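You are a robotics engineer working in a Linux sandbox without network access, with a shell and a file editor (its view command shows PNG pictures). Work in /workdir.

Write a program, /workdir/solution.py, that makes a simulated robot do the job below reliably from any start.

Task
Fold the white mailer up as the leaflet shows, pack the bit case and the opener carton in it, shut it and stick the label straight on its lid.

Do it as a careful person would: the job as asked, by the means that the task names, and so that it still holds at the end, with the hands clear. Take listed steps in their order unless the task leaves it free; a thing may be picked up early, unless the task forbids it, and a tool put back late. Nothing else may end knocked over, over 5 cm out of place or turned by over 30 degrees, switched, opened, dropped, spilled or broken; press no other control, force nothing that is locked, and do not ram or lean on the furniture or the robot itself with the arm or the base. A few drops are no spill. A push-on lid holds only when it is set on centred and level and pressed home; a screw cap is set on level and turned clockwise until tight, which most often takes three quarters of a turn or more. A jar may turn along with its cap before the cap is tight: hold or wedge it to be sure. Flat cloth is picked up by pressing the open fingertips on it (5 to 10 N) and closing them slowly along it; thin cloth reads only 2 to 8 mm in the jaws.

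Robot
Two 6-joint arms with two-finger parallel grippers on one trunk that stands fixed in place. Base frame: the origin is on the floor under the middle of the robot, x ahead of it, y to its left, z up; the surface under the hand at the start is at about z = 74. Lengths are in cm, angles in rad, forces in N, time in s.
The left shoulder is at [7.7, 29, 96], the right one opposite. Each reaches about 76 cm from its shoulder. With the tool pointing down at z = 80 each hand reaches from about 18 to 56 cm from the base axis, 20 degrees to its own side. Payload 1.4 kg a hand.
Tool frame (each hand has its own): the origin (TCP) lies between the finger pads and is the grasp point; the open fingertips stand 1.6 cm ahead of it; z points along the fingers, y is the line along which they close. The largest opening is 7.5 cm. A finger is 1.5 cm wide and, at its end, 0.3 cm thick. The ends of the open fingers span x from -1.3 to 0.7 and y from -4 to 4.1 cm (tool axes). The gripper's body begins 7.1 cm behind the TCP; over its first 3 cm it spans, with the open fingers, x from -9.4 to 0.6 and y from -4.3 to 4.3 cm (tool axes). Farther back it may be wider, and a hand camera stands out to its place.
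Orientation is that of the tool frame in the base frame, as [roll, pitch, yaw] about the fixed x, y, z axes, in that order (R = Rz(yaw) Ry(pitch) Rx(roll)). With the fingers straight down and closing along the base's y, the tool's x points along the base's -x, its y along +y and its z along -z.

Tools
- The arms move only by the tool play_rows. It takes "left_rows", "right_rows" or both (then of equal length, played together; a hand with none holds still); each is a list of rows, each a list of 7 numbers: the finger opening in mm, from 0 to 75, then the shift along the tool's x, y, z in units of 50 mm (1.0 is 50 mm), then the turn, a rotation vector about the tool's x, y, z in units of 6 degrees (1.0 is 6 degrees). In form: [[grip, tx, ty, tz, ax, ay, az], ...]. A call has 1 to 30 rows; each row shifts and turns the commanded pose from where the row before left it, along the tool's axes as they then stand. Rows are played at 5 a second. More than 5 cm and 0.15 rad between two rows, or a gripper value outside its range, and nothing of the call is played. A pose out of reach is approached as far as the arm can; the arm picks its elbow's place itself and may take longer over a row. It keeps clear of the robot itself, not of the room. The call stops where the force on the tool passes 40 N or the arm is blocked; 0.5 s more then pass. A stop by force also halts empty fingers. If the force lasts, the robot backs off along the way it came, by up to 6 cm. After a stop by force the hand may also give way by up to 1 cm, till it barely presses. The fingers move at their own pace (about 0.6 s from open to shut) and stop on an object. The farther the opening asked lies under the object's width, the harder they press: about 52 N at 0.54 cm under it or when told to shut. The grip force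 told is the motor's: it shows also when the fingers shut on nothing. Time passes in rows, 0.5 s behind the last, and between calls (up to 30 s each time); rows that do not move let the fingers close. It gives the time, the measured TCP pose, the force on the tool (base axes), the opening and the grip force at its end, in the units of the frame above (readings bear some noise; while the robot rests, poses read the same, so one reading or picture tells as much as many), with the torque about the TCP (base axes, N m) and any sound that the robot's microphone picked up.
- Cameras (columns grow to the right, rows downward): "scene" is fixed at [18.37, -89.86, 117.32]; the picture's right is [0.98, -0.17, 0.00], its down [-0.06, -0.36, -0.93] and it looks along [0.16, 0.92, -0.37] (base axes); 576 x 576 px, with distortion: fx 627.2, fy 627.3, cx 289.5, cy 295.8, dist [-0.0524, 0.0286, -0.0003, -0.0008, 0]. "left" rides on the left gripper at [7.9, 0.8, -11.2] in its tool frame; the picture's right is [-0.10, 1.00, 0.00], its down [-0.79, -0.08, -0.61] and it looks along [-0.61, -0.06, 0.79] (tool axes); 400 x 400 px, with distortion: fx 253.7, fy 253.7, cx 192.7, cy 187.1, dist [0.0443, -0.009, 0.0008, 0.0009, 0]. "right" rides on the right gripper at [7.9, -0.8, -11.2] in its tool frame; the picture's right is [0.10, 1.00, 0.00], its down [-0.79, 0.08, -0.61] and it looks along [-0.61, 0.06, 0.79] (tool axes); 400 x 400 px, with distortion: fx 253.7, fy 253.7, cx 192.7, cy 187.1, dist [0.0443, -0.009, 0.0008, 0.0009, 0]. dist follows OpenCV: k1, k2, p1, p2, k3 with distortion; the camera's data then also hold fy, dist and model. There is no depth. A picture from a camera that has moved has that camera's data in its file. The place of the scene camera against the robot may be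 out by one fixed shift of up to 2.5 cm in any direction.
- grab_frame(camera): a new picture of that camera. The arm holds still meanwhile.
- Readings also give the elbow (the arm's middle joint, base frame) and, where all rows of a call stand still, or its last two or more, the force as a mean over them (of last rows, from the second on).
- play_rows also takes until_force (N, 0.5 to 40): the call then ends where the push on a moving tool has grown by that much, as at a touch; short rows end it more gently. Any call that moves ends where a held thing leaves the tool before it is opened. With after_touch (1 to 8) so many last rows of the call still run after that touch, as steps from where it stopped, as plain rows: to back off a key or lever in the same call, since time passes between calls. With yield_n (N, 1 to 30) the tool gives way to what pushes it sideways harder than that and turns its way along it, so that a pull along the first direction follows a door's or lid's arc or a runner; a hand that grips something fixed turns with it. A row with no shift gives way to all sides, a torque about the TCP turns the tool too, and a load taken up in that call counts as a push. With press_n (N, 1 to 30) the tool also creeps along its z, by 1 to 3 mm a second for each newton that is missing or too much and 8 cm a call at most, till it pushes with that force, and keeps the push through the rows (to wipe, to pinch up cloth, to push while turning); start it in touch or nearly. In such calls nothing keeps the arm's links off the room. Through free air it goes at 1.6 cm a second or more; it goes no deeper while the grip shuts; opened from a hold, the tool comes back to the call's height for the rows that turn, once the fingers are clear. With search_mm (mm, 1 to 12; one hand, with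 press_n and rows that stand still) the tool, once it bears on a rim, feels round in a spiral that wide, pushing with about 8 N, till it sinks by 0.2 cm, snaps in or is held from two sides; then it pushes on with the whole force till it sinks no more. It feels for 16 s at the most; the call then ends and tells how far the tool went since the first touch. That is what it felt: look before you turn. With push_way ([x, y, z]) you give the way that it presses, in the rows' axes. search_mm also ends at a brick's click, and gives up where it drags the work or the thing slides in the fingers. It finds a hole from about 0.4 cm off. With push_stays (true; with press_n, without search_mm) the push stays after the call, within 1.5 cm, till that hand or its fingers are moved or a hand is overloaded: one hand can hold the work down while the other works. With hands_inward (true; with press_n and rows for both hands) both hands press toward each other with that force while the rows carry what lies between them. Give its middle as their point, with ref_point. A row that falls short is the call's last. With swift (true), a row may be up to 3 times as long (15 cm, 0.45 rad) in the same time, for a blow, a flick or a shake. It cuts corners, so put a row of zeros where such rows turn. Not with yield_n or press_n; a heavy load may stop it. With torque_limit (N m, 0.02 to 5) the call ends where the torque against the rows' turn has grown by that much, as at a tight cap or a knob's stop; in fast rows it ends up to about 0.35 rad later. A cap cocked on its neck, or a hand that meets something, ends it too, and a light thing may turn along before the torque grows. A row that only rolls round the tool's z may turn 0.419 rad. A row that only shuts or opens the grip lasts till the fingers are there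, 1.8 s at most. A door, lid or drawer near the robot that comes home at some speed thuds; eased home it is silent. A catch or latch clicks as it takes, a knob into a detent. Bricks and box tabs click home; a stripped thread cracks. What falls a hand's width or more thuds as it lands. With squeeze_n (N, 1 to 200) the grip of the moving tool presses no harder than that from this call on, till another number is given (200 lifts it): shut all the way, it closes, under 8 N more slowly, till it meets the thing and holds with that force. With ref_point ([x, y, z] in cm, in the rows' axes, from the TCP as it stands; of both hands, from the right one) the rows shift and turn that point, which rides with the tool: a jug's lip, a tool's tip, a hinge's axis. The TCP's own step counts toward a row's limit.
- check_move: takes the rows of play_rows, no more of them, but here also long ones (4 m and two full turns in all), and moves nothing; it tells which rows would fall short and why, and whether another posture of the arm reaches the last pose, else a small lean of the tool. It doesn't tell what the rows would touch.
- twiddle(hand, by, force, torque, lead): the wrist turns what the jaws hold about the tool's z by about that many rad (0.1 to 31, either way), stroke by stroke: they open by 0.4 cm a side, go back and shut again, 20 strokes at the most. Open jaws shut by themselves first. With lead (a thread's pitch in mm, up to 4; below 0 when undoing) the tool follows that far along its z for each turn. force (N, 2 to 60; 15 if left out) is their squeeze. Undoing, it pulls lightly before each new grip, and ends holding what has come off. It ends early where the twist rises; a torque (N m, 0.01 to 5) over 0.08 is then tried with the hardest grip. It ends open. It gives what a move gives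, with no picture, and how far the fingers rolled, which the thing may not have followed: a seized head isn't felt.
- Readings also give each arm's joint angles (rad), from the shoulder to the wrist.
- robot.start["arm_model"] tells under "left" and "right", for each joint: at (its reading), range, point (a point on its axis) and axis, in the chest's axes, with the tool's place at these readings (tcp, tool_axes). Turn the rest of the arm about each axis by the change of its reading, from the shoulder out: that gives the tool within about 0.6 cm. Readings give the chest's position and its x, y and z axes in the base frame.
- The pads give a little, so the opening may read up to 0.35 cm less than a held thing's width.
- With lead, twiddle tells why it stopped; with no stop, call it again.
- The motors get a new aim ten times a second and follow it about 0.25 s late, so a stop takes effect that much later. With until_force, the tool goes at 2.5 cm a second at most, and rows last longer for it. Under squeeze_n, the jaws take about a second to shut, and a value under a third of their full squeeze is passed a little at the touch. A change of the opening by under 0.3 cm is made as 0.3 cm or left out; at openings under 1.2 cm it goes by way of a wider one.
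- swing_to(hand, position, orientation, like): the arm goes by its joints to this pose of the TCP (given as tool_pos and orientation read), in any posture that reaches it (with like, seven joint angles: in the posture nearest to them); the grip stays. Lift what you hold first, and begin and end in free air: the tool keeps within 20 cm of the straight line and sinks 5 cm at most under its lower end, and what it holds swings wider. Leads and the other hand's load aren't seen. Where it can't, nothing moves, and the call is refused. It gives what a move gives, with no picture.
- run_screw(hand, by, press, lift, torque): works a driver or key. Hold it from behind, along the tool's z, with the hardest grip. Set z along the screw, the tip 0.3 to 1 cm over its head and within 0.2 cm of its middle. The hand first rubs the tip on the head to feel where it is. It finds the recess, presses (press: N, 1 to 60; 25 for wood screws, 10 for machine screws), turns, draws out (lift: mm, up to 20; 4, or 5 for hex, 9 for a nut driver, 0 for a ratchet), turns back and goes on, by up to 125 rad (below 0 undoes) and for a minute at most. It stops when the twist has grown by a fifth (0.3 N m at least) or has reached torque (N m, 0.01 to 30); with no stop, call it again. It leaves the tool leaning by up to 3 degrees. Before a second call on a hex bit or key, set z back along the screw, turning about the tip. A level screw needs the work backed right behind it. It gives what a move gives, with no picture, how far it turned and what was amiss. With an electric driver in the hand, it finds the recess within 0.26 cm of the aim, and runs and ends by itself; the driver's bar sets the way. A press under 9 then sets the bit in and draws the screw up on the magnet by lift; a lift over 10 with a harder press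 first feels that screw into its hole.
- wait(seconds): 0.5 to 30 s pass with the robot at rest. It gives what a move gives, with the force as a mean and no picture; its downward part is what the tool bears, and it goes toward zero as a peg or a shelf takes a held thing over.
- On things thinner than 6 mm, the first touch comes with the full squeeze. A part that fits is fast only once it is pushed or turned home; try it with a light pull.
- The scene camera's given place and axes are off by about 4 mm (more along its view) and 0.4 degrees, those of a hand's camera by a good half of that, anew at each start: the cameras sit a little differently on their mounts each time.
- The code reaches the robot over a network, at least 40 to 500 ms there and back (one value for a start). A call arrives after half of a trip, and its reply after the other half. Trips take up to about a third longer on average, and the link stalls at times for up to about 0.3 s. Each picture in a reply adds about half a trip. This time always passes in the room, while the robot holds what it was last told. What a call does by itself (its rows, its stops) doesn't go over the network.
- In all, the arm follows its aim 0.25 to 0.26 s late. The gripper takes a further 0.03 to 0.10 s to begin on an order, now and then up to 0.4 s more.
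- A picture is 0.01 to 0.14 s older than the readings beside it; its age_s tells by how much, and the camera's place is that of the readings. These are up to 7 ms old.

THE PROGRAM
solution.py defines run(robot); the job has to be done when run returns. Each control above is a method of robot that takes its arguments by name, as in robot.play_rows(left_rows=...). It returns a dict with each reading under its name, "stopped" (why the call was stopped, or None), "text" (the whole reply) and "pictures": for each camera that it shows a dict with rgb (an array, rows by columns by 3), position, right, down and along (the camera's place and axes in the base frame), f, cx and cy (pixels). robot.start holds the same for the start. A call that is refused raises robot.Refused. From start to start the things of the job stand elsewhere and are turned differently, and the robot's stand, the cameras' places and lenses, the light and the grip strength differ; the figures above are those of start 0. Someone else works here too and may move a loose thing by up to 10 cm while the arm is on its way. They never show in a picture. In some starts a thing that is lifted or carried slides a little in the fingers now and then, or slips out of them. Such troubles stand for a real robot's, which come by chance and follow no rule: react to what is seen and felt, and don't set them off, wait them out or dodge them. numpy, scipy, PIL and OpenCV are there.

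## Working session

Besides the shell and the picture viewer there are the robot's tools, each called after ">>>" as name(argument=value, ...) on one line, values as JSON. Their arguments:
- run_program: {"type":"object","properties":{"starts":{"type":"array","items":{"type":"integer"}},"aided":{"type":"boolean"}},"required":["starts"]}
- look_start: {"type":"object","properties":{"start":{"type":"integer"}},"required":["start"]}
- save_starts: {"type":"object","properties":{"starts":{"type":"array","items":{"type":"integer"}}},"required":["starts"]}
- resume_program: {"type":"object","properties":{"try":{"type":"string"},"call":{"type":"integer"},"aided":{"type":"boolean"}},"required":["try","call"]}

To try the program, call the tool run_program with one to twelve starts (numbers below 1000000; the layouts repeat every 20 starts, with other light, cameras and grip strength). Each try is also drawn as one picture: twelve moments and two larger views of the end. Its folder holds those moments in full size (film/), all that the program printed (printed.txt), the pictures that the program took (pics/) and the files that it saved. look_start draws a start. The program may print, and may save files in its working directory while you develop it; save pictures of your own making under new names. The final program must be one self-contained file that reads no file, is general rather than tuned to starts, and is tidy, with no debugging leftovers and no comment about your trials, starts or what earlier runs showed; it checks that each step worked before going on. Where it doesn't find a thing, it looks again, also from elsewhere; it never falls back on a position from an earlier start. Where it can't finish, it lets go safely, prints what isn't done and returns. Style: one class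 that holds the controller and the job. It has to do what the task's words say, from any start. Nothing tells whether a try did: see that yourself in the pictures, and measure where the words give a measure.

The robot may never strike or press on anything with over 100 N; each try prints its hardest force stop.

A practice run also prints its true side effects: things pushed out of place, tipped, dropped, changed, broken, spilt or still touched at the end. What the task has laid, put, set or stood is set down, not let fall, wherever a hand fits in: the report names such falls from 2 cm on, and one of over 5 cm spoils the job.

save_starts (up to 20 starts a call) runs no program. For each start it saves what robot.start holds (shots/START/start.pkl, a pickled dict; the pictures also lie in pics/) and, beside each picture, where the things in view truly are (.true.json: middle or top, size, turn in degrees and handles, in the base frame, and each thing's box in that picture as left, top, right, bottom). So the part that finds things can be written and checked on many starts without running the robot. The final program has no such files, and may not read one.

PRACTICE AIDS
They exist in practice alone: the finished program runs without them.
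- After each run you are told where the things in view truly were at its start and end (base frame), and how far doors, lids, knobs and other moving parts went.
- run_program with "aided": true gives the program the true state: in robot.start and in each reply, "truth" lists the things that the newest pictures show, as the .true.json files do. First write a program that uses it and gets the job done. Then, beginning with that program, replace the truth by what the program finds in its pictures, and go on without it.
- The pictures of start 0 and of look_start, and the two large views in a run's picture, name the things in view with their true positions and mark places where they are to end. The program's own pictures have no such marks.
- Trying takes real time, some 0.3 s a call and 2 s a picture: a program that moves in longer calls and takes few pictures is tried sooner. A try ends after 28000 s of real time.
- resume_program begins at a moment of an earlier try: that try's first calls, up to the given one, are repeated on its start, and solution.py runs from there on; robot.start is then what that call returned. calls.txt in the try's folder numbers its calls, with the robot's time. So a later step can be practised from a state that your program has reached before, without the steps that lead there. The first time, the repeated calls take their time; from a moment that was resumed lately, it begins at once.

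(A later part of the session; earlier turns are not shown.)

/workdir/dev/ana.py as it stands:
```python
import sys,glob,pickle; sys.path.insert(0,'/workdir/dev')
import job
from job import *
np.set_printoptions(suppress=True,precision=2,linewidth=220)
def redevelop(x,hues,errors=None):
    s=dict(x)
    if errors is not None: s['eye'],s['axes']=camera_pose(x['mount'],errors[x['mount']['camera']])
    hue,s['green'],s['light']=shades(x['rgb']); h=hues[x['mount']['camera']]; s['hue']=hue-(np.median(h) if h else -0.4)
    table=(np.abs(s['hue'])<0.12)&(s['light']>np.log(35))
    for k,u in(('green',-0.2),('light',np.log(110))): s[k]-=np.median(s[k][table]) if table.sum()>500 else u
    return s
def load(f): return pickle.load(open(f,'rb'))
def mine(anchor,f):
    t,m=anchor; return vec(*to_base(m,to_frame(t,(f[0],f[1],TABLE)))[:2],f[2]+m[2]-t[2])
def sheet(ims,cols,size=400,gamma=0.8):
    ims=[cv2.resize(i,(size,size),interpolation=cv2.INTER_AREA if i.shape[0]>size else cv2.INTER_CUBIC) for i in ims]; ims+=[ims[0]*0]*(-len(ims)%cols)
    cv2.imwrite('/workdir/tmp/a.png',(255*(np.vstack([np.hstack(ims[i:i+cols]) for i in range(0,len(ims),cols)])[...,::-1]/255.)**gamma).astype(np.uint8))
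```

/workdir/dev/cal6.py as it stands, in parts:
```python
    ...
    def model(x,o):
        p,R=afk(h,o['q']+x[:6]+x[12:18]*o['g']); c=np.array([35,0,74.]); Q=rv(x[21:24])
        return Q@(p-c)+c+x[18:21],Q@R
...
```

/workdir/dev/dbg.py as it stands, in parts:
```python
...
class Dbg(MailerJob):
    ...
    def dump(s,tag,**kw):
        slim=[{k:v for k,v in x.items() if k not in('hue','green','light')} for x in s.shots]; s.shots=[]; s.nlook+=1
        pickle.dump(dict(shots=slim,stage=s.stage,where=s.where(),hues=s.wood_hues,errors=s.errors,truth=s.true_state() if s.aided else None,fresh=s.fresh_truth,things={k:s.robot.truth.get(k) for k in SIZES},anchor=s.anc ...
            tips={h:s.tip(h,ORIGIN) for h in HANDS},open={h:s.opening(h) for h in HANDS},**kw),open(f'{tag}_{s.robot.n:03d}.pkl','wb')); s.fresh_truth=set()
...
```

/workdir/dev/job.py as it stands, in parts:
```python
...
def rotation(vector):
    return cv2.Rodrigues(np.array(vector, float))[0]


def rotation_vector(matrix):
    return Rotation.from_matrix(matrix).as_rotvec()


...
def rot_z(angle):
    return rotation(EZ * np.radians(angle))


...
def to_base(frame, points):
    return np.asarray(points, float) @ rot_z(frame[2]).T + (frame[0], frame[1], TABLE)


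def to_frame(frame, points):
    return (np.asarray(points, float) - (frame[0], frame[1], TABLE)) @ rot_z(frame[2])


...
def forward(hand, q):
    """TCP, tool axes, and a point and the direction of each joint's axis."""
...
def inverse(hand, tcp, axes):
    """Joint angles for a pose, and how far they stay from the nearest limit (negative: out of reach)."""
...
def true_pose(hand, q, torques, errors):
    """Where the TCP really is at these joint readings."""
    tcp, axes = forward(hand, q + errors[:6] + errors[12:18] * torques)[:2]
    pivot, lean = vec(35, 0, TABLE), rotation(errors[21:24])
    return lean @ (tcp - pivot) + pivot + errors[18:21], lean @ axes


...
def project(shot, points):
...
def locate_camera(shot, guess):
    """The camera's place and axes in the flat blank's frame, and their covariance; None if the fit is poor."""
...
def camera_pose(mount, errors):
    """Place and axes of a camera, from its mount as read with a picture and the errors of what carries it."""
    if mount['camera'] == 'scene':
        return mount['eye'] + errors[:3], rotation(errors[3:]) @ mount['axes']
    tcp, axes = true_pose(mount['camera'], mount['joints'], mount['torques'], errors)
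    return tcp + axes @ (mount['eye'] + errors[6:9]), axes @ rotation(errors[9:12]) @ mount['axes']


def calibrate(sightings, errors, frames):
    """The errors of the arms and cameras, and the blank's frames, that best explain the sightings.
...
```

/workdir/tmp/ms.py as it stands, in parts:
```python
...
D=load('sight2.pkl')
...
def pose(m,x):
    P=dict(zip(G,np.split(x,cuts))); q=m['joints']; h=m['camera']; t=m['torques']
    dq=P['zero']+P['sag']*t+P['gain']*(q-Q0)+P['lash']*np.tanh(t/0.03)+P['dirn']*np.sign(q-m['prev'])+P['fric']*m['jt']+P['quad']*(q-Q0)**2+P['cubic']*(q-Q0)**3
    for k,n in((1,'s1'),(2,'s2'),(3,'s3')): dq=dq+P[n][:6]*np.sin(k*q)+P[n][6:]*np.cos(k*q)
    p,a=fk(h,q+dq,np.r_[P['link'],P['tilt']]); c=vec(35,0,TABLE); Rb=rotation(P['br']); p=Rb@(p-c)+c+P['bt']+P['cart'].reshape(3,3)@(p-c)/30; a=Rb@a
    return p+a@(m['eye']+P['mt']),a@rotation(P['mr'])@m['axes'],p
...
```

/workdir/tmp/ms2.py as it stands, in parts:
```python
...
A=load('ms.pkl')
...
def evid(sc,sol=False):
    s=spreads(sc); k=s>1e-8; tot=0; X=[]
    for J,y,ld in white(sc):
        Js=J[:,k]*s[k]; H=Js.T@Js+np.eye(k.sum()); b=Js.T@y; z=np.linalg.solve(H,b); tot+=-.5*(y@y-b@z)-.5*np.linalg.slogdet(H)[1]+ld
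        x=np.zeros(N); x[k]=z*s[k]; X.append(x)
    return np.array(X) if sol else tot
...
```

```bash
cd /workdir/tmp; cat > ms3.py <<'E'
from ms2 import *
sc=load('sc.pkl'); print({k:round(float(v),2) for k,v in sc.items()})
X=evid(sc,True)
for (k,a),x in zip(A.items(),X):
    P=dict(zip(G,np.split(x,cuts))); r=a['y']-a['J']@x
    print(k,len(r),'zero',np.degrees(P['zero']).round(1),'bt',P['bt'],'br',np.degrees(P['br']),'rms',np.sqrt((r[:,:3]**2).mean(0)),np.degrees(np.sqrt((r[:,3:]**2).mean(0))))
    print('    cart',P['cart'].round(2),'lash',np.degrees(P['lash']).round(2),'sag',P['sag'].round(4).tolist())
E
python3 ms3.py; time python3 ms.py
```

```text
{'zero': 0.6, 'mt': 0.96, 'mr': 0.63, 'sag': 0.34, 'bt': 0.72, 'br': 0.99, 'c': 0.94, 'p': 0.71, 'r': 0.45, 'cart': 0.71, 'lash': 0.39, 'cubic': 0.71}
('start12', 'left') 29 zero [-0.5  0.9 -0.2  6.7 -0.   0.7] bt [ 2.33  0.18 -0.53] br [ 0.4  -1.09 -0.52] rms [0.21 0.71 0.46] [0.82 0.32 0.27]
    cart [-0.25  0.37  0.1   0.24 -0.38 -0.02  0.07 -0.01  0.11] lash [ 0.    0.03 -0.01  0.17  0.18 -0.  ] sag [0.0, -0.0001, -0.0008, 0.0065, 0.0015, -0.0001]
('start12', 'right') 35 zero [ 0.1 -0.2  0.3 -2.   0.2  1.8] bt [-0.4   0.29  0.06] br [-0.15 -0.64 -0.24] rms [0.12 0.19 0.22] [0.23 0.25 0.15]
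    cart [-0.19  0.11 -0.04 -0.23 -0.13 -0.03  0.05 -0.03 -0.06] lash [ 0.   -0.01  0.01  0.11  0.11  0.01] sag [0.0, 0.0005, 0.0005, 0.005, 0.0066, 0.0001]
('start15', 'left') 31 zero [-0.4  0.2  0.4  2.4 -0.4 -1.6] bt [ 1.37 -0.33 -0.12] br [ 0.68 -0.97 -0.03] rms [0.11 0.13 0.13] [0.2  0.14 0.17]
    cart [-0.1   0.03  0.02  0.22 -0.06 -0.03  0.14 -0.04 -0.05] lash [0.   0.01 0.01 0.09 0.1  0.06] sag [0.0, 0.0006, 0.0003, 0.0062, 0.0076, 0.0004]
('start15', 'right') 35 zero [-0.2  0.2  0.3 -2.2 -2.  -3.2] bt [-0.12  0.01  0.3 ] br [-0.26 -0.98 -0.36] rms [0.46 0.44 0.16] [0.11 0.19 0.6 ]
    cart [-0.15 -0.02 -0.01 -0.12 -0.08  0.08  0.09 -0.09 -0.13] lash [0.   0.01 0.01 0.09 0.13 0.04] sag [0.0, 0.0006, 0.0006, 0.0057, 0.0069, 0.0003]
('start31', 'left') 35 zero [ 0.1  0.1  0.1 -1.1  1.  -1.2] bt [-0.16 -0.51  0.2 ] br [ 0.26 -0.81  0.15] rms [0.17 0.2  0.13] [0.18 0.21 0.27]
    cart [-0.08 -0.11  0.07  0.15 -0.12 -0.08  0.14  0.03 -0.14] lash [0.   0.   0.   0.08 0.13 0.06] sag [0.0, 0.0008, 0.0002, 0.0067, 0.0073, 0.0004]
('start31', 'right') 35 zero [-0.3  0.1  0.1  1.1 -1.2 -2. ] bt [0.8  0.08 0.  ] br [-0.33 -0.87 -0.05] rms [0.14 0.15 0.14] [0.19 0.22 0.18]
    cart [ 0.   -0.08  0.02 -0.07 -0.07  0.02  0.12  0.05 -0.04] lash [0.   0.   0.   0.11 0.12 0.04] sag [0.0, 0.0007, 0.0004, 0.0066, 0.006, 0.0003]
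('_start4', 'left') 34 zero [-0.2  0.4  0.3  1.3 -0.1  1.4] bt [ 0.97 -0.1   0.28] br [ 0.32 -1.26 -0.1 ] rms [0.1  0.16 0.16] [0.2  0.22 0.17]
    cart [-0.07 -0.07  0.01  0.12 -0.07 -0.03  0.07  0.01 -0.13] lash [0.   0.02 0.01 0.1  0.13 0.05] sag [0.0, 0.0005, 0.0003, 0.0075, 0.0072, 0.0004]
('_start4', 'right') 34 zero [ 0.1  0.3  0.3 -4.2 -1.3 -1.8] bt [-1.03 -0.1   0.36] br [-0.54 -0.87 -0.28] rms [0.4  0.14 0.16] [0.17 0.2  0.43]
    cart [-0.12 -0.1  -0.05 -0.06  0.    0.12  0.02 -0.03 -0.11] lash [0.   0.01 0.01 0.05 0.14 0.15] sag [0.0, 0.0005, 0.0007, 0.0043, 0.0031, 0.0011]
('_start6', 'left') 34 zero [-0.2  0.2  0.4  2.1 -0.6 -3.1] bt [ 1.3  -0.23  0.1 ] br [ 0.37 -1.11 -0.22] rms [0.14 0.22 0.16] [0.22 0.18 0.2 ]
    cart [-0.24 -0.02  0.08  0.26 -0.17  0.01  0.1   0.09 -0.21] lash [ 0.    0.01  0.01  0.07  0.13 -0.03] sag [0.0, 0.0006, 0.0004, 0.0067, 0.0087, -0.0002]
('_start6', 'right') 34 zero [-0.4  0.6  0.1  0.9 -1.3 -2.3] bt [1.01 0.42 0.3 ] br [-0.29 -1.24 -0.24] rms [0.15 0.15 0.17] [0.16 0.17 0.21]
    cart [-0.13 -0.02 -0.01 -0.18 -0.12  0.09  0.06  0.05 -0.05] lash [0.   0.02 0.   0.1  0.12 0.07] sag [0.0, 0.0006, 0.0003, 0.0062, 0.0071, 0.0005]
start12 left [-0.3 -1.2 -0.1  7.  -0.1  0.8] [ 3.04  0.05 -1.01] [ 0.85 -1.49 -0.61] 4.8 58.2
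start12 right [-0.1 -0.5  0.2 -1.7  0.2  1.7] [-0.47  0.45 -0.  ] [-0.12 -0.68 -0.25] 1.5 3.6
start15 left [-0.5 -0.   0.7  2.4 -0.5 -1.7] [ 1.44 -0.43 -0.21] [ 0.71 -0.94 -0.03] 1.4 3.4
start15 right [-0.4  0.1  0.2 -2.1 -2.  -3.2] [-0.11  0.16  0.24] [-0.36 -1.05 -0.24] 1.6 3.4
start31 left [ 0.  -0.2  0.3 -1.1  1.  -1.3] [-0.07 -0.71  0.17] [ 0.24 -0.91  0.17] 1.7 3.3
start31 right [-0.4 -0.1  0.2  1.  -1.3 -2. ] [ 0.87  0.15 -0.05] [-0.36 -0.85  0.01] 1.5 2.6
_start4 left [-0.2  0.3  0.2  1.6  0.   1.2] [ 0.96 -0.24  0.21] [ 0.24 -1.18 -0.08] 1.8 24.5
_start4 right [ 0.1  0.2  0.1 -4.3 -1.4 -1.7] [-1.   -0.    0.34] [-0.58 -0.9  -0.21] 1.7 3.4
_start6 left [-0.5 -1.   5.3 -1.2 -0.6 -3.4] [ 1.77 -0.43  1.07] [ 0.39 -0.88 -0.13] 4.0 81.7
_start6 right [-0.5  0.2  0.5  0.7 -1.1 -2.3] [ 0.9   0.65 -0.19] [-0.49 -0.9  -0.15] 2.4 35.1
real	0m11.889s
user	0m12.038s
sys	0m0.052s
```

```bash
cd /workdir/tmp; cat > ms4.py <<'E'
from ms import *
for run in ('start12','_start6','_start4'):
    fr,S=D[run]
    E={LEFT:np.zeros(24),RIGHT:np.zeros(24),'scene':np.zeros(6)}
    e,f,mis=calibrate([(m,0,s) for m,s in S],E,[fr])
    e,f,mis=calibrate([(m,0,s) for m,s in S],e,f)
    for h in HANDS:
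        print(run,h,np.degrees(e[h][:6]),e[h][6:9],e[h][12:18]/ERROR_SPREAD[12:18],e[h][18:21],np.degrees(e[h][21:]))
        print(np.array([x for x,(m,s) in zip(mis,S) if m['camera']==h]).round(1).tolist())
        for x,(m,s) in zip(mis,S):
            if m['camera']==h and x>5:
                ey,a=camera_pose(m,e[h]); print('   ',round(x),np.degrees(m['joints']).round(),to_frame(f[0],ey)-s[0],np.degrees(rotation_vector(rot_z(-f[0][2])@a@s[1].T)),np.sqrt(np.diag(s[2]))[:3],m['force'])
E
python3 ms4.py
```

```text
start12 left [-0.8   0.44  0.47  5.81 -0.13  0.77] [-0.09 -0.1   0.02] [0.   0.44 0.27 0.52 0.61 0.15] [ 1.42 -0.16 -0.27] [ 0.64 -1.1   0.07]
[0.7, 2.1, 2.0, 2.2, 0.8, 1.0, 2.8, 63.5, 3.1, 4.3, 16.4, 6.4, 1.6, 1.5, 1.0, 61.0, 3.3, 2.6, 1.4, 2.2, 2.3, 1.2, 1.5, 2.5, 7.3, 9.1, 2.0, 1.6, 1.8, 1.4, 6.2]
    63 [ 33.   4. 127.  30. 116.  36.] [ 5.3  -9.28 -3.71] [ 3.02 -0.67  9.07] [0.41 0.2  0.42] [-2.1, 2.5, 0.3]
    16 [13. 54. 49. 70. 61. 15.] [ 0.84 -1.41  0.35] [ 0.41 -0.63 -0.14] [0.13 0.23 0.17] [-7.8, 0.5, -0.7]
    6 [26. 44. 65. 76. 95. -4.] [ 0.29 -0.53  0.12] [ 0.17 -0.24 -0.04] [0.1  0.09 0.05] [6.0, -2.5, 0.3]
    61 [ -3. -13. 127.  27.  80. -18.] [ 8.61 -6.83 -0.6 ] [ 2.81  2.99 -5.19] [0.23 0.23 0.55] [-2.1, -0.6, -0.2]
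    7 [  2.  35.  63.  71.  85. -87.] [ 0.43 -0.47  0.28] [-0.02 -0.5  -0.24] [0.1  0.08 0.08] [-3.6, 0.8, -1.9]
    9 [ 16.  45.  64.  48.  50. -67.] [ 0.58 -0.86 -0.05] [-0.14 -0.21 -0.08] [0.15 0.19 0.2 ] [0.5, 0.7, 1.1]
    6 [ 12.  -1. 112.  75.  51. -51.] [ 0.63 -3.55  2.39] [4.28 1.29 0.19] [0.8  0.9  1.22] [-1.1, -0.1, -2.0]
start12 right [ 0.68 -0.42  0.28 -1.8   0.23  1.71] [-0.26  0.09  0.27] [0.   0.43 0.3  0.38 0.63 0.07] [-1.42  0.16  0.04] [-0.11 -0.7  -0.07]
[1.9, 1.9, 0.8, 2.0, 1.1, 2.2, 0.8, 0.9, 3.8, 2.1, 0.9, 1.5, 2.3, 1.5, 0.7, 2.3, 1.5, 1.7, 1.2, 1.0, 1.6, 1.8, 1.7, 0.8, 2.2, 1.4, 1.4, 1.3, 1.1, 3.0, 1.4, 0.9, 2.0, 3.0, 2.0]
_start6 left [-0.3  -0.14  0.61  2.16 -0.66 -3.25] [-0.14  0.05  0.11] [ 0.    0.5   0.08  0.51  0.88 -0.15] [ 0.13 -0.42 -0.02] [ 0.43 -1.15  0.21]
[1.5, 2.0, 2.1, 1.9, 2.3, 2.3, 1.2, 2.3, 89.6, 2.4, 1.4, 2.0, 2.1, 4.3, 1.5, 3.1, 1.1, 1.2, 1.3, 1.7, 1.5, 3.3, 3.4, 1.0, 3.5, 2.2, 1.4, 1.2, 1.2, 4.0, 1.3, 1.2, 2.6, 2.1, 2.3]
    90 [ 28.  19. 132. -26.  95.  24.] [12.09 -6.67 -3.39] [ 2.65 -0.51  0.08] [0.53 0.5  0.37] [-2.8, 2.6, 2.3]
_start6 right [-0.16  0.42  0.24  0.91 -1.29 -2.43] [ 0.05 -0.08  0.11] [0.   0.45 0.11 0.51 0.74 0.02] [-0.13  0.42  0.25] [-0.31 -1.22 -0.21]
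[1.2, 1.5, 1.8, 1.3, 1.8, 1.5, 1.2, 1.5, 37.7, 2.3, 1.4, 1.3, 2.6, 3.1, 1.2, 1.4, 2.1, 1.0, 1.3, 2.6, 1.4, 3.2, 1.1, 1.6, 2.5, 1.6, 1.6, 1.8, 2.4, 4.1, 1.7, 1.0, 1.2, 1.6, 1.0]
    38 [ 28.  19. 132. -25.  95.  24.] [ 6.    3.94 -0.03] [-2.4   1.29  3.04] [0.36 0.98 0.27] [-2.5, -2.6, 1.3]
_start4 left [-0.56  0.26  0.23  1.47 -0.1   1.29] [-0.51 -0.13  0.26] [0.   0.4  0.24 0.49 0.72 0.09] [ 0.84 -0.11  0.16] [ 0.31 -1.28  0.08]
[1.3, 2.1, 1.1, 1.3, 1.5, 2.0, 1.6, 1.7, 1.8, 2.2, 1.6, 0.8, 2.0, 1.5, 0.9, 2.2, 26.0, 1.4, 1.5, 1.2, 1.9, 2.4, 1.0, 1.5, 2.5, 0.8, 2.0, 1.7, 1.6, 2.4, 1.9, 1.6, 1.0, 0.8, 2.1]
    26 [ 38.  -5. 122.  58. 114. -51.] [-2.03 -4.92 -0.98] [ 6.19 -3.28  4.77] [0.65 1.23 0.7 ] [3.3, -1.5, 0.4]
_start4 right [ 0.32  0.16  0.21 -4.31 -1.38 -1.76] [-0.15  0.03  0.11] [0.   0.42 0.81 0.32 0.54 0.18] [-0.84  0.11  0.34] [-0.57 -0.89 -0.08]
[0.8, 1.5, 1.1, 1.7, 1.0, 1.5, 2.3, 1.3, 1.8, 2.9, 1.4, 2.5, 3.5, 2.1, 1.4, 1.9, 1.1, 1.7, 2.5, 1.9, 1.9, 1.1, 1.5, 2.7, 2.6, 1.3, 1.7, 1.2, 3.0, 1.7, 1.0, 0.7, 2.1, 1.3]
```

```bash
cd /workdir/tmp; cat > ms5.py <<'E'
from ms import *
d=load('/workdir/runs/098_start12/cal_111.pkl'); fr,S=D['start12']
E={LEFT:np.zeros(24),RIGHT:np.zeros(24),'scene':np.zeros(6)}
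e,f,mis=calibrate([(m,0,s) for m,s in S],E,[fr]); e,f,mis=calibrate([(m,0,s) for m,s in S],e,f)
# second pass: locate from the calibrated pose
S2=[]; shots=[]
for x in d['shots']:
    s=redevelop(x,d['hues'],e); seen=locate_camera(s,f[0])
    if seen: S2.append((s['mount'],0,seen)); shots.append(s)
for it in range(2): e,f,mis=calibrate(S2,e,f)
ims=[]
for h in HANDS:
    print(h,np.degrees(e[h][:6]),e[h][6:9],e[h][12:18]/ERROR_SPREAD[12:18],e[h][18:21],np.degrees(e[h][21:]))
    print(np.array([x for x,(m,_,s) in zip(mis,S2) if m['camera']==h]).round(1).tolist())
for x,(m,_,s),sh in zip(mis,S2,shots):
    if m['camera']==LEFT:
        ey,a=camera_pose(m,e[LEFT]); print('   ',round(x),np.degrees(m['joints']).round(),to_frame(f[0],ey)-s[0],np.degrees(rotation_vector(rot_z(-f[0][2])@a@s[1].T)),np.sqrt(np.diag(s[2]))[:3])
        if x>4.5:
            im=cv2.resize(sh['rgb'],(800,800),interpolation=cv2.INTER_CUBIC)
            for pose,c in(((to_base(f[0],s[0]),rot_z(f[0][2])@s[1]),(255,0,0)),((ey,a),(0,0,255))):
                for p in project(dict(sh,eye=pose[0],axes=pose[1]),to_base(f[0],RIM_POINTS[RIM_CUT])): cv2.circle(im,(int(2*p[0]+.5),int(2*p[1]+.5)),2,c,-1)
            ims.append(im)
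sheet(ims[:4],2,640)
E
python3 ms5.py
```

```text
left [-0.78  0.63  0.11  5.81 -0.06  0.8 ] [-0.11 -0.1   0.03] [0.   0.34 0.67 0.42 0.57 0.09] [ 1.39 -0.18 -0.22] [ 0.56 -1.07  0.07]
[1.6, 0.8, 1.9, 1.9, 2.1, 0.9, 0.8, 3.1, 2.2, 1.3, 3.1, 1.7, 3.0, 4.8, 16.5, 6.6, 1.4, 1.7, 1.3, 1.5, 3.2, 2.3, 1.5, 1.6, 2.1, 1.9, 1.3, 1.4, 1.9, 7.5, 9.7, 2.0, 1.6, 1.5, 1.4, 2.0]
right [ 0.67 -0.39  0.45 -2.02  0.23  1.7 ] [-0.27  0.09  0.28] [0.   0.43 0.34 0.39 0.67 0.02] [-1.39  0.18  0.16] [-0.09 -0.71 -0.07]
[1.7, 1.9, 1.9, 0.8, 1.9, 1.0, 2.1, 0.9, 1.0, 2.5, 2.2, 0.8, 1.6, 2.0, 1.6, 0.8, 2.3, 1.6, 1.7, 1.3, 1.0, 1.8, 1.8, 1.6, 0.7, 2.1, 1.4, 1.4, 1.2, 1.2, 3.1, 1.5, 1.0, 2.0, 2.8, 2.0]
    2 [  0.  14. 108.  45.  74.  26.] [ 0.14 -0.12  0.18] [0.07 0.33 0.05] [0.09 0.12 0.15]
    1 [-22.  34.  85.  68.  65.   4.] [0.09 0.02 0.03] [ 0.03  0.19 -0.07] [0.13 0.07 0.16]
    2 [10. 30. 98. 69. 49.  6.] [0.12 0.17 0.  ] [-0.2   0.14  0.04] [0.14 0.1  0.08]
    2 [-22.   3. 110.  71.  69.   3.] [-0.1   0.13 -0.14] [-0.23 -0.15 -0.16] [0.11 0.08 0.13]
    2 [-35.   7. 126.  48.  35.  -1.] [-0.05  0.15 -0.06] [ 0.04 -0.19  0.03] [0.08 0.06 0.22]
    1 [ -6.   0. 125.  23.  35.  26.] [-0.19 -0.18  0.23] [ 0.23 -0.04  0.21] [0.32 0.37 0.39]
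    1 [-16.  28. 107.  21.  31.  49.] [ 0.07 -0.01  0.06] [0.14 0.15 0.1 ] [0.17 0.13 0.25]
    3 [ 19.  10. 124.  21.  64.  57.] [-0.01 -0.51  0.13] [0.44 0.06 0.36] [0.1  0.18 0.13]
    2 [  5.  -7. 154. -20.  43.  45.] [ 0.31  0.1  -0.43] [-0.55 -0.06 -0.49] [0.36 0.34 0.28]
    1 [ 28.  19. 132. -25.  95.  24.] [-0.05 -0.05 -0.01] [0.26 0.06 0.08] [0.18 0.2  0.13]
    3 [ 18. -17. 149.   5. 107.  13.] [ 0.05  0.25 -0.19] [ 0.01 -0.32 -0.39] [0.1  0.07 0.18]
    2 [ 33.   4. 127.  30. 116.  36.] [ 0.    0.25 -0.18] [-0.25 -0.26 -0.29] [0.08 0.16 0.15]
    3 [ 31.  19. 103.  68.  85.  55.] [0.36 0.09 0.44] [-0.27  0.9   0.2 ] [0.16 0.15 0.16]
    5 [18. 40. 81. 33. 77. 33.] [ 0.1  -0.62  0.05] [0.53 0.17 0.3 ] [0.12 0.15 0.1 ]
    16 [13. 54. 49. 70. 61. 15.] [ 0.79 -1.34  0.27] [ 0.21 -0.76 -0.15] [0.13 0.23 0.18]
    7 [26. 44. 65. 76. 95. -4.] [ 0.29 -0.54  0.12] [ 0.14 -0.26 -0.04] [0.1  0.09 0.05]
    1 [ 26.  22.  97.  64. 108. -25.] [0.15 0.04 0.03] [ 0.02  0.04 -0.05] [0.22 0.14 0.08]
    2 [ 38.  -6. 122.  58. 114. -51.] [0.03 0.   0.04] [-0.22 -0.1  -0.17] [0.15 0.15 0.1 ]
    1 [ 18. -24. 128.  43. 102. -26.] [ 0.06  0.01 -0.07] [-0.06  0.    0.15] [0.08 0.09 0.12]
    1 [ -3. -13. 127.  27.  80. -18.] [ 0.01 -0.05  0.1 ] [ 0.03  0.22 -0.16] [0.12 0.09 0.22]
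    3 [ 18.  -2. 135.  -1.  72. -38.] [-0.41 -0.26 -0.08] [ 0.14 -0.07  0.28] [0.34 0.14 0.15]
    2 [ 18. -14. 148.  27.  48. -54.] [-0.23 -0.25  0.05] [ 0.2  -0.19  0.42] [0.21 0.19 0.27]
    1 [ 36.   8. 129.  31.  79. -44.] [0.1  0.06 0.07] [0.01 0.25 0.16] [0.11 0.08 0.17]
    2 [  3.  18. 103.  33.  72. -68.] [ 0.03 -0.11 -0.09] [-0.07  0.05 -0.01] [0.06 0.05 0.09]
    2 [-20.   1. 133.   3.  39. -54.] [-0.42 -0.2   0.42] [ 0.48 -0.05  0.3 ] [0.47 0.26 0.37]
    2 [ -6.  16. 110.  36.  26. -66.] [-0.06 -0.38 -0.16] [ 0.07 -0.1   0.06] [0.53 0.34 0.3 ]
    1 [-21.  35.  81.  60.  33. -64.] [-0.02 -0.02 -0.11] [ 0.07 -0.02  0.1 ] [0.33 0.15 0.31]
    1 [-20.   9. 104.  76.  60. -90.] [-0.05 -0.05  0.06] [ 0.02  0.   -0.18] [0.07 0.04 0.08]
    2 [   2.   32.   86.   75.   52. -105.] [0.03 0.13 0.07] [ 0.12 -0.03  0.2 ] [0.23 0.17 0.13]
    8 [  2.  35.  63.  71.  85. -87.] [ 0.41 -0.47  0.26] [-0.05 -0.59 -0.21] [0.1  0.08 0.08]
    10 [ 16.  45.  64.  48.  50. -67.] [ 0.5  -0.83  0.02] [-0.19 -0.38  0.07] [0.15 0.19 0.2 ]
    2 [  1.   2. 104.  74.  90. -99.] [-0.11  0.15  0.11] [ 0.07 -0.2   0.12] [0.14 0.11 0.12]
    2 [  10.  -26.  131.   56.   87. -100.] [-0.1  -0.04 -0.06] [-0.11 -0.14 -0.16] [0.12 0.07 0.09]
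    2 [-12. -13. 141.  50.  60. -88.] [-0.05  0.1   0.01] [-0.06  0.    0.14] [0.05 0.04 0.07]
    1 [-22.   5. 135.  71.  25. -90.] [-0.31 -0.16  0.02] [ 0.2  -0.03  0.46] [0.37 0.24 0.28]
    2 [ 12.  -1. 112.  75.  51. -51.] [-0.31 -0.3   0.11] [ 0.35 -0.12  0.04] [0.37 0.34 0.63]
```

View /workdir/tmp/a.png

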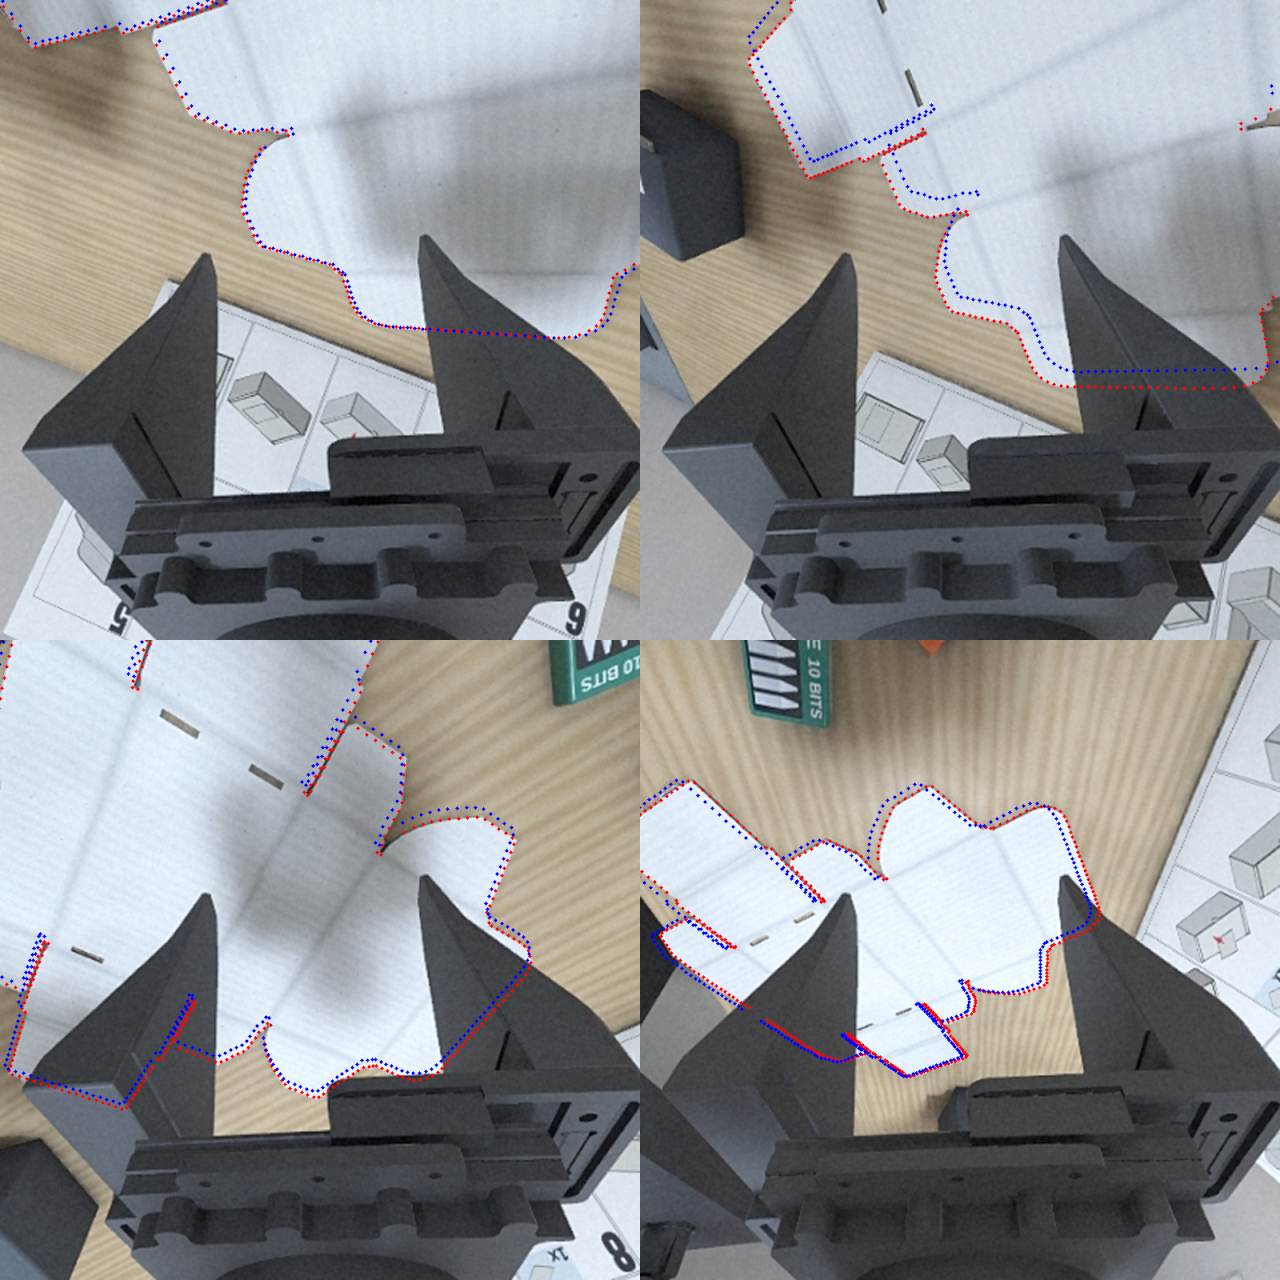

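```bash
cd /workdir/tmp; cat > ms6.py <<'E'
from ms import *
D3={}
for run in ('12','15','31','4','6'):
    d=load(glob.glob(f'/workdir/runs/098_start{run}/cal_*.pkl')[0]); key=[k for k in D if k.endswith('start'+run)][0]; fr,S=D[key]
    E={LEFT:np.zeros(24),RIGHT:np.zeros(24),'scene':np.zeros(6)}
    e,f,mis=calibrate([(m,0,s) for m,s in S],E,[fr]); e,f,mis=calibrate([(m,0,s) for m,s in S],e,f)
    S2=[]
    for x in d['shots']:
        s=redevelop(x,d['hues'],e); seen=locate_camera(s,f[0])
        if seen: S2.append((s['mount'],seen))
    e,f,mis=calibrate([(m,0,s) for m,s in S2],e,f); print(run,len(S2),np.sort(mis)[-4:],f,fr)
    D3[run]=(fr,[s for s,x in zip(S2,mis) if x<20])
pickle.dump(D3,open('sight3.pkl','wb'))
E
python3 ms6.py
cat > ms7.py <<'E'
from ms import *
D=load('sight3.pkl')
def fit(T,fr,model,sg):
    Wh=np.array([np.linalg.inv(np.linalg.cholesky(s[2]+POSE_SCATTER*.4)) for m,s in T])
    def res(z):
        out=[]
        for (m,s),W in zip(T,Wh):
            p,a=model(m,z*sg); x=z*sg; e=p+a@(m['eye']+x[6:9]); a=a@rotation(x[9:12])@m['axes']
            out.append(W@np.r_[to_frame(fr,e)-s[0],rotation_vector(rot_z(-fr[2])@a@s[1].T)])
        return np.r_[np.ravel(out),z]
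    r=least_squares(res,np.zeros(len(sg))); return r.x*sg,2*r.cost,2*r.cost+np.linalg.slogdet(r.jac.T@r.jac)[1]
def m0(m,x): return true_pose(m['camera'],m['joints'],m['torques'],x)
def m1(m,x):
    p,a=true_pose(m['camera'],m['joints'],m['torques'],x); h=m['camera']; q=m['joints']
    return p,a@forward(h,q)[1].T@forward(h,q+x[24:30])[1]
def m2(m,x): return true_pose(m['camera'],m['joints'],m['torques'],np.r_[x[:6]+x[24:30]*(m['joints']-Q0),x[6:]])
wide=ERROR_SPREAD.copy(); wide[:3]*=6; wide[18:21]=2
if __name__=='__main__':
  for run,(fr,S) in D.items():
    for h in HANDS:
        T=[(m,s) for m,s in S if m['camera']==h]; print(run,h,len(T))
        for name,mod,sg in(('base',m0,ERROR_SPREAD),('wide',m0,wide),('ozero',m1,np.r_[ERROR_SPREAD,[.05]*6]),('gain',m2,np.r_[ERROR_SPREAD,[.03]*6])):
            x,c,ev=fit(T,fr,mod,sg); print('   ',name,round(c),round(ev),np.degrees(x[:6]).round(1),x[18:21],np.degrees(x[24:]).round(1))
E
python3 ms7.py
```

```text
12 72 [ 6.59  7.52  9.65 16.48] [[37.36  7.57 25.14]] [38.8  7.4 24.2]
15 72 [2.52 3.35 3.56 3.71] [[42.12 -0.65  9.13]] [42.8  -1.    8.71]
31 72 [2.69 2.82 2.96 3.37] [[37.39  2.86  2.77]] [37.8  2.6  2.9]
4 72 [ 2.72  3.12  3.61 25.89] [[ 34.71   1.15 -14.6 ]] [ 34.7   0.9 -15. ]
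6 72 [3.56 3.96 4.12 4.27] [[39.96  2.12 -8.34]] [41.3   2.1  -8.71]
12 left 36
    base 925 1045 [-0.4 -0.3 -1.2  7.4 -0.2  0.9] [ 2.85  0.01 -0.79] []
    wide 917 1051 [-0.  -0.3 -1.3  7.4 -0.2  0.9] [ 3.04  0.18 -0.79] []
    ozero 870 1011 [-0.4 -0.6 -0.9  7.2 -0.8  2.5] [ 2.87  0.06 -0.79] [ 0.   0.2  0.2  0.2  0.8 -1.7]
    gain 636 787 [-0.4  2.4  1.   5.8 -0.2  0.9] [ 2.9  -0.05 -0.31] [-0.1  1.1 -1.2  0.2 -0.2  0. ]
12 right 36
    base 172 289 [-0.1 -0.4  0.4 -2.1  0.2  1.7] [-0.45  0.44  0.21] []
    wide 171 303 [-0.2 -0.4  0.5 -2.1  0.2  1.7] [-0.55  0.54  0.2 ] []
    ozero 143 282 [-0.3 -0.5  0.4 -2.1 -0.2  2. ] [-0.45  0.46  0.12] [ 0.5  0.   0.   0.   0.4 -0.1]
    gain 142 292 [-0.1  0.4  0.6 -2.2  0.2  1.7] [-0.43  0.45  0.19] [-0.2  0.3 -0.5 -0.4  0.2 -0. ]
15 left 36
    base 190 310 [-0.4  0.1  0.1  2.5 -0.5 -1.7] [ 1.39 -0.44 -0.16] []
    wide 188 323 [-0.4  0.1  0.1  2.5 -0.5 -1.7] [ 1.39 -0.44 -0.16] []
    ozero 171 313 [-0.6 -0.1  0.1  2.3 -0.7 -1.3] [ 1.38 -0.44 -0.21] [ 0.4  0.1  0.1  0.1  0.3 -0.2]
    gain 175 328 [-0.4  0.7  0.3  2.3 -0.5 -1.7] [ 1.4  -0.44 -0.15] [-0.1  0.3 -0.3 -0.1  0.2  0. ]
15 right 36
    base 176 296 [-0.4  0.1  0.2 -2.2 -2.  -3.2] [-0.13  0.16  0.27] []
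    wide 176 310 [-0.6  0.1  0.2 -2.2 -2.  -3.2] [-0.24  0.27  0.27] []
    ozero 168 310 [-0.5  0.   0.2 -2.2 -2.3 -2.7] [-0.12  0.15  0.27] [ 0.2  0.   0.   0.   0.3 -0.5]
    gain 156 308 [-0.4  0.6  0.4 -2.2 -2.  -3.2] [-0.11  0.16  0.27] [-0.1  0.2 -0.4 -0.2  0.   0. ]
31 left 36
    base 210 330 [ 0.1 -0.2  0.3 -1.1  1.  -1.3] [-0.07 -0.7   0.17] []
    wide 209 344 [-0.1 -0.2  0.3 -1.1  1.  -1.3] [-0.13 -0.76  0.17] []
    ozero 197 339 [-0.1 -0.3  0.3 -1.3  0.9 -1.6] [-0.09 -0.71  0.18] [0.3 0.  0.  0.  0.1 0.4]
    gain 191 343 [ 0.   0.5  0.5 -1.2  1.  -1.3] [-0.09 -0.7   0.2 ] [-0.1  0.4 -0.3 -0.1  0.1  0. ]
31 right 36
    base 159 278 [-0.4 -0.   0.1  1.  -1.3 -2. ] [ 0.86  0.14 -0.04] []
    wide 158 292 [-0.4 -0.   0.1  1.  -1.3 -2. ] [ 0.84  0.15 -0.04] []
    ozero 152 293 [-0.4 -0.2  0.2  1.  -1.5 -2.1] [ 0.86  0.11 -0.07] [0.1 0.1 0.1 0.1 0.3 0.1]
    gain 152 304 [-0.4  0.2  0.5  0.7 -1.3 -2. ] [0.86 0.13 0.04] [-0.   0.  -0.1  0.2 -0.1  0. ]
4 left 35
    base 172 290 [-0.3  0.4  0.1  1.5 -0.1  1.3] [ 0.96 -0.21  0.23] []
    wide 171 304 [-0.2  0.4  0.1  1.4 -0.1  1.3] [ 0.97 -0.2   0.24] []
    ozero 160 300 [-0.4  0.3  0.1  1.4 -0.4  1.9] [ 0.96 -0.2   0.2 ] [ 0.3  0.   0.   0.   0.3 -0.4]
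    gain 162 312 [-0.3  0.9  0.4  1.3 -0.1  1.3] [ 1.   -0.22  0.28] [ 0.   0.3 -0.3 -0.   0.2  0. ]
4 right 36
    base 204 324 [ 0.1  0.1  0.1 -4.3 -1.4 -1.7] [-1.   -0.01  0.36] []
    wide 204 337 [-0.1  0.1  0.2 -4.3 -1.4 -1.7] [-1.08  0.06  0.36] []
    ozero 203 344 [ 0.   0.1  0.2 -4.3 -1.5 -0.7] [-0.99 -0.02  0.36] [ 0.   0.   0.   0.   0.1 -1.1]
    gain 183 334 [ 0.1  0.6  0.4 -4.4 -1.4 -1.7] [-1.01 -0.01  0.41] [-0.1  0.1 -0.3 -0.1 -0.   0.1]
6 left 36
    base 289 409 [-0.2 -0.1  0.3  2.2 -0.7 -3.2] [ 1.46 -0.37 -0.05] []
    wide 287 421 [-0.2 -0.1  0.3  2.2 -0.7 -3.2] [ 1.51 -0.33 -0.05] []
    ozero 265 406 [-0.5 -0.1  0.2  2.2 -1.  -2.4] [ 1.46 -0.38 -0.04] [ 0.5  0.   0.   0.   0.4 -0.7]
    gain 248 400 [-0.2  0.9  0.6  2.1 -0.6 -3.2] [ 1.51 -0.39 -0.03] [-0.   0.6 -0.5 -0.3  0.   0. ]
6 right 36
    base 220 340 [-0.5  0.5 -0.1  1.  -1.3 -2.4] [0.99 0.61 0.24] []
    wide 219 353 [-0.7  0.5 -0.2  1.  -1.3 -2.4] [0.9  0.7  0.25] []
    ozero 207 349 [-0.7  0.4 -0.1  0.9 -1.6 -1.3] [1.   0.61 0.2 ] [ 0.3  0.   0.   0.   0.4 -1. ]
    gain 191 343 [-0.5  1.   0.3  0.8 -1.3 -2.4] [0.98 0.61 0.26] [-0.1  0.1 -0.3 -0.   0.1  0.1]
```

```bash
cd /workdir/tmp; cat > ms8.py <<'E'
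from ms7 import *
tr=load('/workdir/runs/098_start12/trace.pkl')
for t in tr[12:18]:
    r=t['reading']; p=vec(*r['left_tool_pos']); a=Rotation.from_euler('xyz',r['left_orientation']).as_matrix()
    print(np.degrees(inverse(LEFT,p,a)[0]).round(1),np.degrees(r['left_joint angles']).round(1),forward(LEFT,np.array(r['left_joint angles']))[0]-p)
def mk(lam,kind):
    def mod(m,x):
        h=m['camera']; q=m['joints']; p,a=true_pose(h,q,m['torques'],x); P=forward(h,q)[2]; u=P[3]-P[1]; r=np.linalg.norm(u); u/=r
        s2=1-(r/51.7)**2; c=x[18:21]@u
        return p-u*(c*lam**2/(s2+lam**2) if kind==0 else lam*c*c/s2 if kind==1 else c*lam**4/(s2**2+lam**4)),a
    return mod
for kind,lams in((0,(0,.2,.3,.4,.6)),(1,(.005,.01,.02)),(2,(.25,.3,.4))):
  for lam in lams:
    out=[]
    for run,(fr,S) in D.items():
        for h in HANDS:
            T=[(m,s) for m,s in S if m['camera']==h]; x,c,ev=fit(T,fr,mk(lam,kind),ERROR_SPREAD); out.append(round(ev))
    print(kind,lam,out,sum(out))
E
python3 ms8.py
```

```text
[ 31.1  18.9 102.5  68.3  84.8  55. ] [ 31.2  18.8   0.  102.6  68.2  84.9  55. ] [-0.57 -5.75 44.29]
[18.1 39.8 81.1 33.4 77.5 33.4] [18.1 39.7  0.  81.1 33.3 77.5 33.5] [-11.95  -6.9   45.07]
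[12.6 53.7 48.8 69.8 60.9 15. ] [12.6 53.7  0.  48.8 69.7 60.9 15. ] [12.6  -3.11 33.78]
[25.5 44.2 64.5 76.3 95.  -4.5] [25.5 44.3  0.  64.5 76.3 95.  -4.5] [  9.79 -15.73  40.47]
[ 25.8  21.8  97.   64.3 107.6 -24.9] [ 25.8  21.7   0.   97.1  64.3 107.5 -25. ] [ -5.03 -17.31  45.23]
[ 37.7  -6.  122.5  57.7 114.2 -51.4] [ 37.6  -6.    0.  122.4  57.8 114.1 -51.4] [-24.98  -8.76  43.65]
0 0 [1045, 289, 310, 296, 330, 278, 290, 324, 409, 340] 3911
0 0.2 [622, 288, 299, 290, 322, 272, 285, 344, 361, 317] 3400
0 0.3 [535, 283, 316, 287, 320, 273, 291, 356, 366, 324] 3351
0 0.4 [538, 280, 342, 285, 321, 276, 300, 370, 383, 341] 3436
0 0.6 [616, 277, 415, 284, 328, 291, 326, 401, 437, 393] 3768
1 0.005 [724, 289, 301, 296, 330, 276, 287, 321, 384, 330] 3538
1 0.01 [569, 288, 297, 296, 329, 274, 285, 318, 369, 323] 3348
1 0.02 [477, 286, 298, 296, 328, 273, 284, 316, 364, 318] 3240
2 0.25 [621, 290, 300, 291, 323, 272, 287, 340, 371, 321] 3416
2 0.3 [502, 287, 308, 288, 321, 274, 291, 344, 374, 324] 3313
2 0.4 [454, 282, 326, 285, 319, 276, 299, 354, 386, 338] 3319
```

```bash
cd /workdir/tmp; cat > ms9.py <<'E'
from ms7 import *
def mk(lam,kind,w=30):
    def mod(m,x):
        h=m['camera']; q=m['joints']; dq=x[:6]+x[12:18]*m['torques']; p,a,P,Ax=forward(h,q+dq*(kind%2)); J=np.vstack([np.cross(Ax,p-P).T,w*Ax.T]); c=np.r_[x[18:21],0,0,0]
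        dq=dq+J.T@np.linalg.solve(J@J.T+lam**2*np.eye(6),c)
        p,a=forward(h,q+dq)[:2]; pv=vec(35,0,TABLE); R=rotation(x[21:24]); return R@(p-pv)+pv+x[24:27],R@a
    return mod
def mq(lam):
    def mod(m,x):
        h=m['camera']; q=m['joints']; p,a=true_pose(h,q,m['torques'],x); P=forward(h,q)[2]; u=P[3]-P[1]; r=np.linalg.norm(u); u/=r
        s2=1-(r/51.7)**2; c=x[18:21]@u
        return p-u*lam*c*c/s2,a
    return mod
def go(mod,sg,tag):
    out=[]
    for run,(fr,S) in D.items():
        for h in HANDS:
            T=[(m,s) for m,s in S if m['camera']==h]; x,c,ev=fit(T,fr,mod,sg); out.append(round(ev))
            if run=='12' and h==LEFT: x0=x
    print(tag,out,sum(out),np.degrees(x0[:6]).round(1),x0[18:21],x0[24:])
if __name__=='__main__':
  for lam in(.03,.04): go(mq(lam),ERROR_SPREAD,lam)
  for kind in(0,1):
    for lam in(0,1,2,4): go(mk(lam,kind),np.r_[ERROR_SPREAD,[.3]*3],(kind,lam))
E
python3 ms9.py
```

```text
0.03 [455, 284, 302, 296, 326, 272, 285, 315, 366, 319] 3220 [-1.2  0.3  0.2  6.2 -0.   0.7] [ 2.73 -0.57 -0.44] []
0.04 [456, 282, 306, 296, 325, 272, 287, 315, 370, 322] 3231 [-1.8  0.2  0.2  6.2  0.   0.7] [ 2.35 -0.9  -0.52] []
(0, 0) [487, 287, 296, 294, 332, 274, 286, 313, 365, 320] 3254 [ 0.2  1.3 -0.3  6.4 -0.1  0.8] [ 3.99 -0.33  0.49] [-0.56  0.51 -0.54]
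(0, 1) [502, 286, 299, 295, 332, 276, 288, 312, 369, 322] 3281 [ 0.2  1.3 -0.4  6.5 -0.1  0.8] [ 4.04 -0.32  0.45] [-0.58  0.52 -0.53]
(0, 2) [553, 286, 308, 296, 332, 278, 292, 312, 380, 328] 3365 [ 0.3  1.1 -0.5  6.6 -0.1  0.8] [ 4.12 -0.31  0.33] [-0.61  0.54 -0.49]
(0, 4) [762, 293, 323, 296, 334, 283, 299, 328, 408, 342] 3668 [ 0.1  0.5 -0.7  7.3 -0.1  0.8] [ 3.82 -0.17 -0.1 ] [-0.29  0.33 -0.4 ]
(1, 0) [529, 288, 297, 296, 327, 274, 286, 316, 362, 320] 3295 [ 0.5  0.8 -0.6  6.5 -0.2  0.8] [ 3.8  -0.15  0.49] [-0.7   0.49 -1.08]
(1, 1) [544, 288, 299, 295, 328, 275, 287, 315, 365, 322] 3318 [ 0.5  0.7 -0.7  6.5 -0.2  0.8] [ 3.84 -0.15  0.46] [-0.72  0.5  -1.07]
(1, 2) [593, 289, 306, 296, 329, 278, 291, 314, 375, 327] 3398 [ 0.5  0.6 -0.7  6.7 -0.2  0.8] [ 3.88 -0.17  0.36] [-0.73  0.51 -1.03]
(1, 4) [774, 293, 322, 297, 332, 282, 298, 329, 404, 341] 3672 [ 0.2  0.  -0.8  7.1 -0.2  0.8] [ 3.5  -0.11  0.02] [-0.33  0.32 -0.87]
```

```bash
cd /workdir/tmp; cat > ms10.py <<'E'
from ms9 import *
def mr(lam,kind):
    def mod(m,x):
        h=m['camera']; q=m['joints']; p,a=true_pose(h,q,m['torques'],x); P=forward(h,q)[2]; u=P[3]-P[1]; r=np.linalg.norm(u); u/=r
        s2=1-(r/51.7)**2; c=22*x[3]
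        return p-u*(lam*c*c/s2 if kind==0 else lam*c*c*u[0]**2/s2 if kind==1 else lam*(c+.5)**2/s2 if kind==2 else lam*c*abs(c)/s2),a
    return mod
for kind in (0,1,2,3):
    for lam in(.025,.035): go(mr(lam,kind),ERROR_SPREAD,(kind,lam))
X=[]
for run,(fr,S) in D.items():
    for h in HANDS:
        T=[(m,s) for m,s in S if m['camera']==h]; x=fit(T,fr,mr(.035,0),ERROR_SPREAD)[0]; s=SIDE[h]; X.append(x*np.r_[[1]*6,1,s,1,s,1,s,[1]*6,1,s,1,s,1,s])
X=np.array(X); print((X.mean(0)/ERROR_SPREAD).round(2)); print((X.std(0)/ERROR_SPREAD).round(2))
A_=np.c_[np.ones(10),np.degrees(X[:,3:6])]; c=np.linalg.lstsq(A_,X[:,18:21],rcond=None)[0]; print(c,(X[:,18:21]-A_@c).std(0))
E
python3 ms10.py
```

```text
(0, 0.025) [478, 277, 297, 281, 325, 276, 286, 351, 379, 336] 3286 [-0.5  0.3 -0.2  6.7 -0.1  0.8] [ 3.04 -0.14 -0.62] []
(0, 0.035) [467, 275, 297, 280, 323, 275, 285, 396, 372, 334] 3304 [-0.5  0.5  0.2  6.1 -0.1  0.8] [ 3.07 -0.17 -0.38] []
(1, 0.025) [496, 278, 298, 283, 326, 276, 287, 340, 382, 336] 3302 [-0.5  0.1 -0.3  6.9 -0.1  0.8] [ 3.02 -0.12 -0.75] []
(1, 0.035) [468, 276, 297, 281, 324, 276, 286, 375, 375, 335] 3293 [-0.5  0.3  0.   6.4 -0.1  0.8] [ 3.06 -0.14 -0.53] []
(2, 0.025) [469, 287, 303, 293, 330, 272, 285, 314, 363, 323] 3239 [-0.5  0.6  0.2  6.  -0.1  0.8] [ 3.08 -0.17 -0.34] []
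(2, 0.035) [514, 286, 315, 291, 330, 273, 287, 323, 364, 320] 3303 [-0.5  0.9  0.6  5.3 -0.1  0.7] [ 3.11 -0.2  -0.05] []
(3, 0.025) [478, 305, 297, 317, 334, 276, 286, 414, 379, 336] 3422 [-0.5  0.3 -0.2  6.7 -0.1  0.8] [ 3.04 -0.14 -0.62] []
(3, 0.035) [467, 311, 297, 324, 336, 275, 285, 449, 372, 334] 3450 [-0.5  0.5  0.2  6.1 -0.1  0.8] [ 3.07 -0.17 -0.38] []
[-0.27  0.1   0.28  0.15 -0.2  -0.39 -0.9   0.17  0.53  0.02 -0.13 -0.01 -0.    0.37  0.29  0.44  0.68  0.08  0.75 -0.34  0.07  0.54 -1.43  0.03]
[0.2  0.27 0.21 0.92 0.29 0.57 0.84 0.62 0.6  0.78 0.39 0.13 0.   0.07 0.25 0.04 0.12 0.26 1.09 0.21 0.21 0.24 0.27 0.32]
[[ 0.51 -0.39  0.12]
 [ 0.4   0.01 -0.06]
 [-0.08 -0.23  0.02]
 [-0.01  0.07  0.01]] [0.09 0.14 0.13]
```

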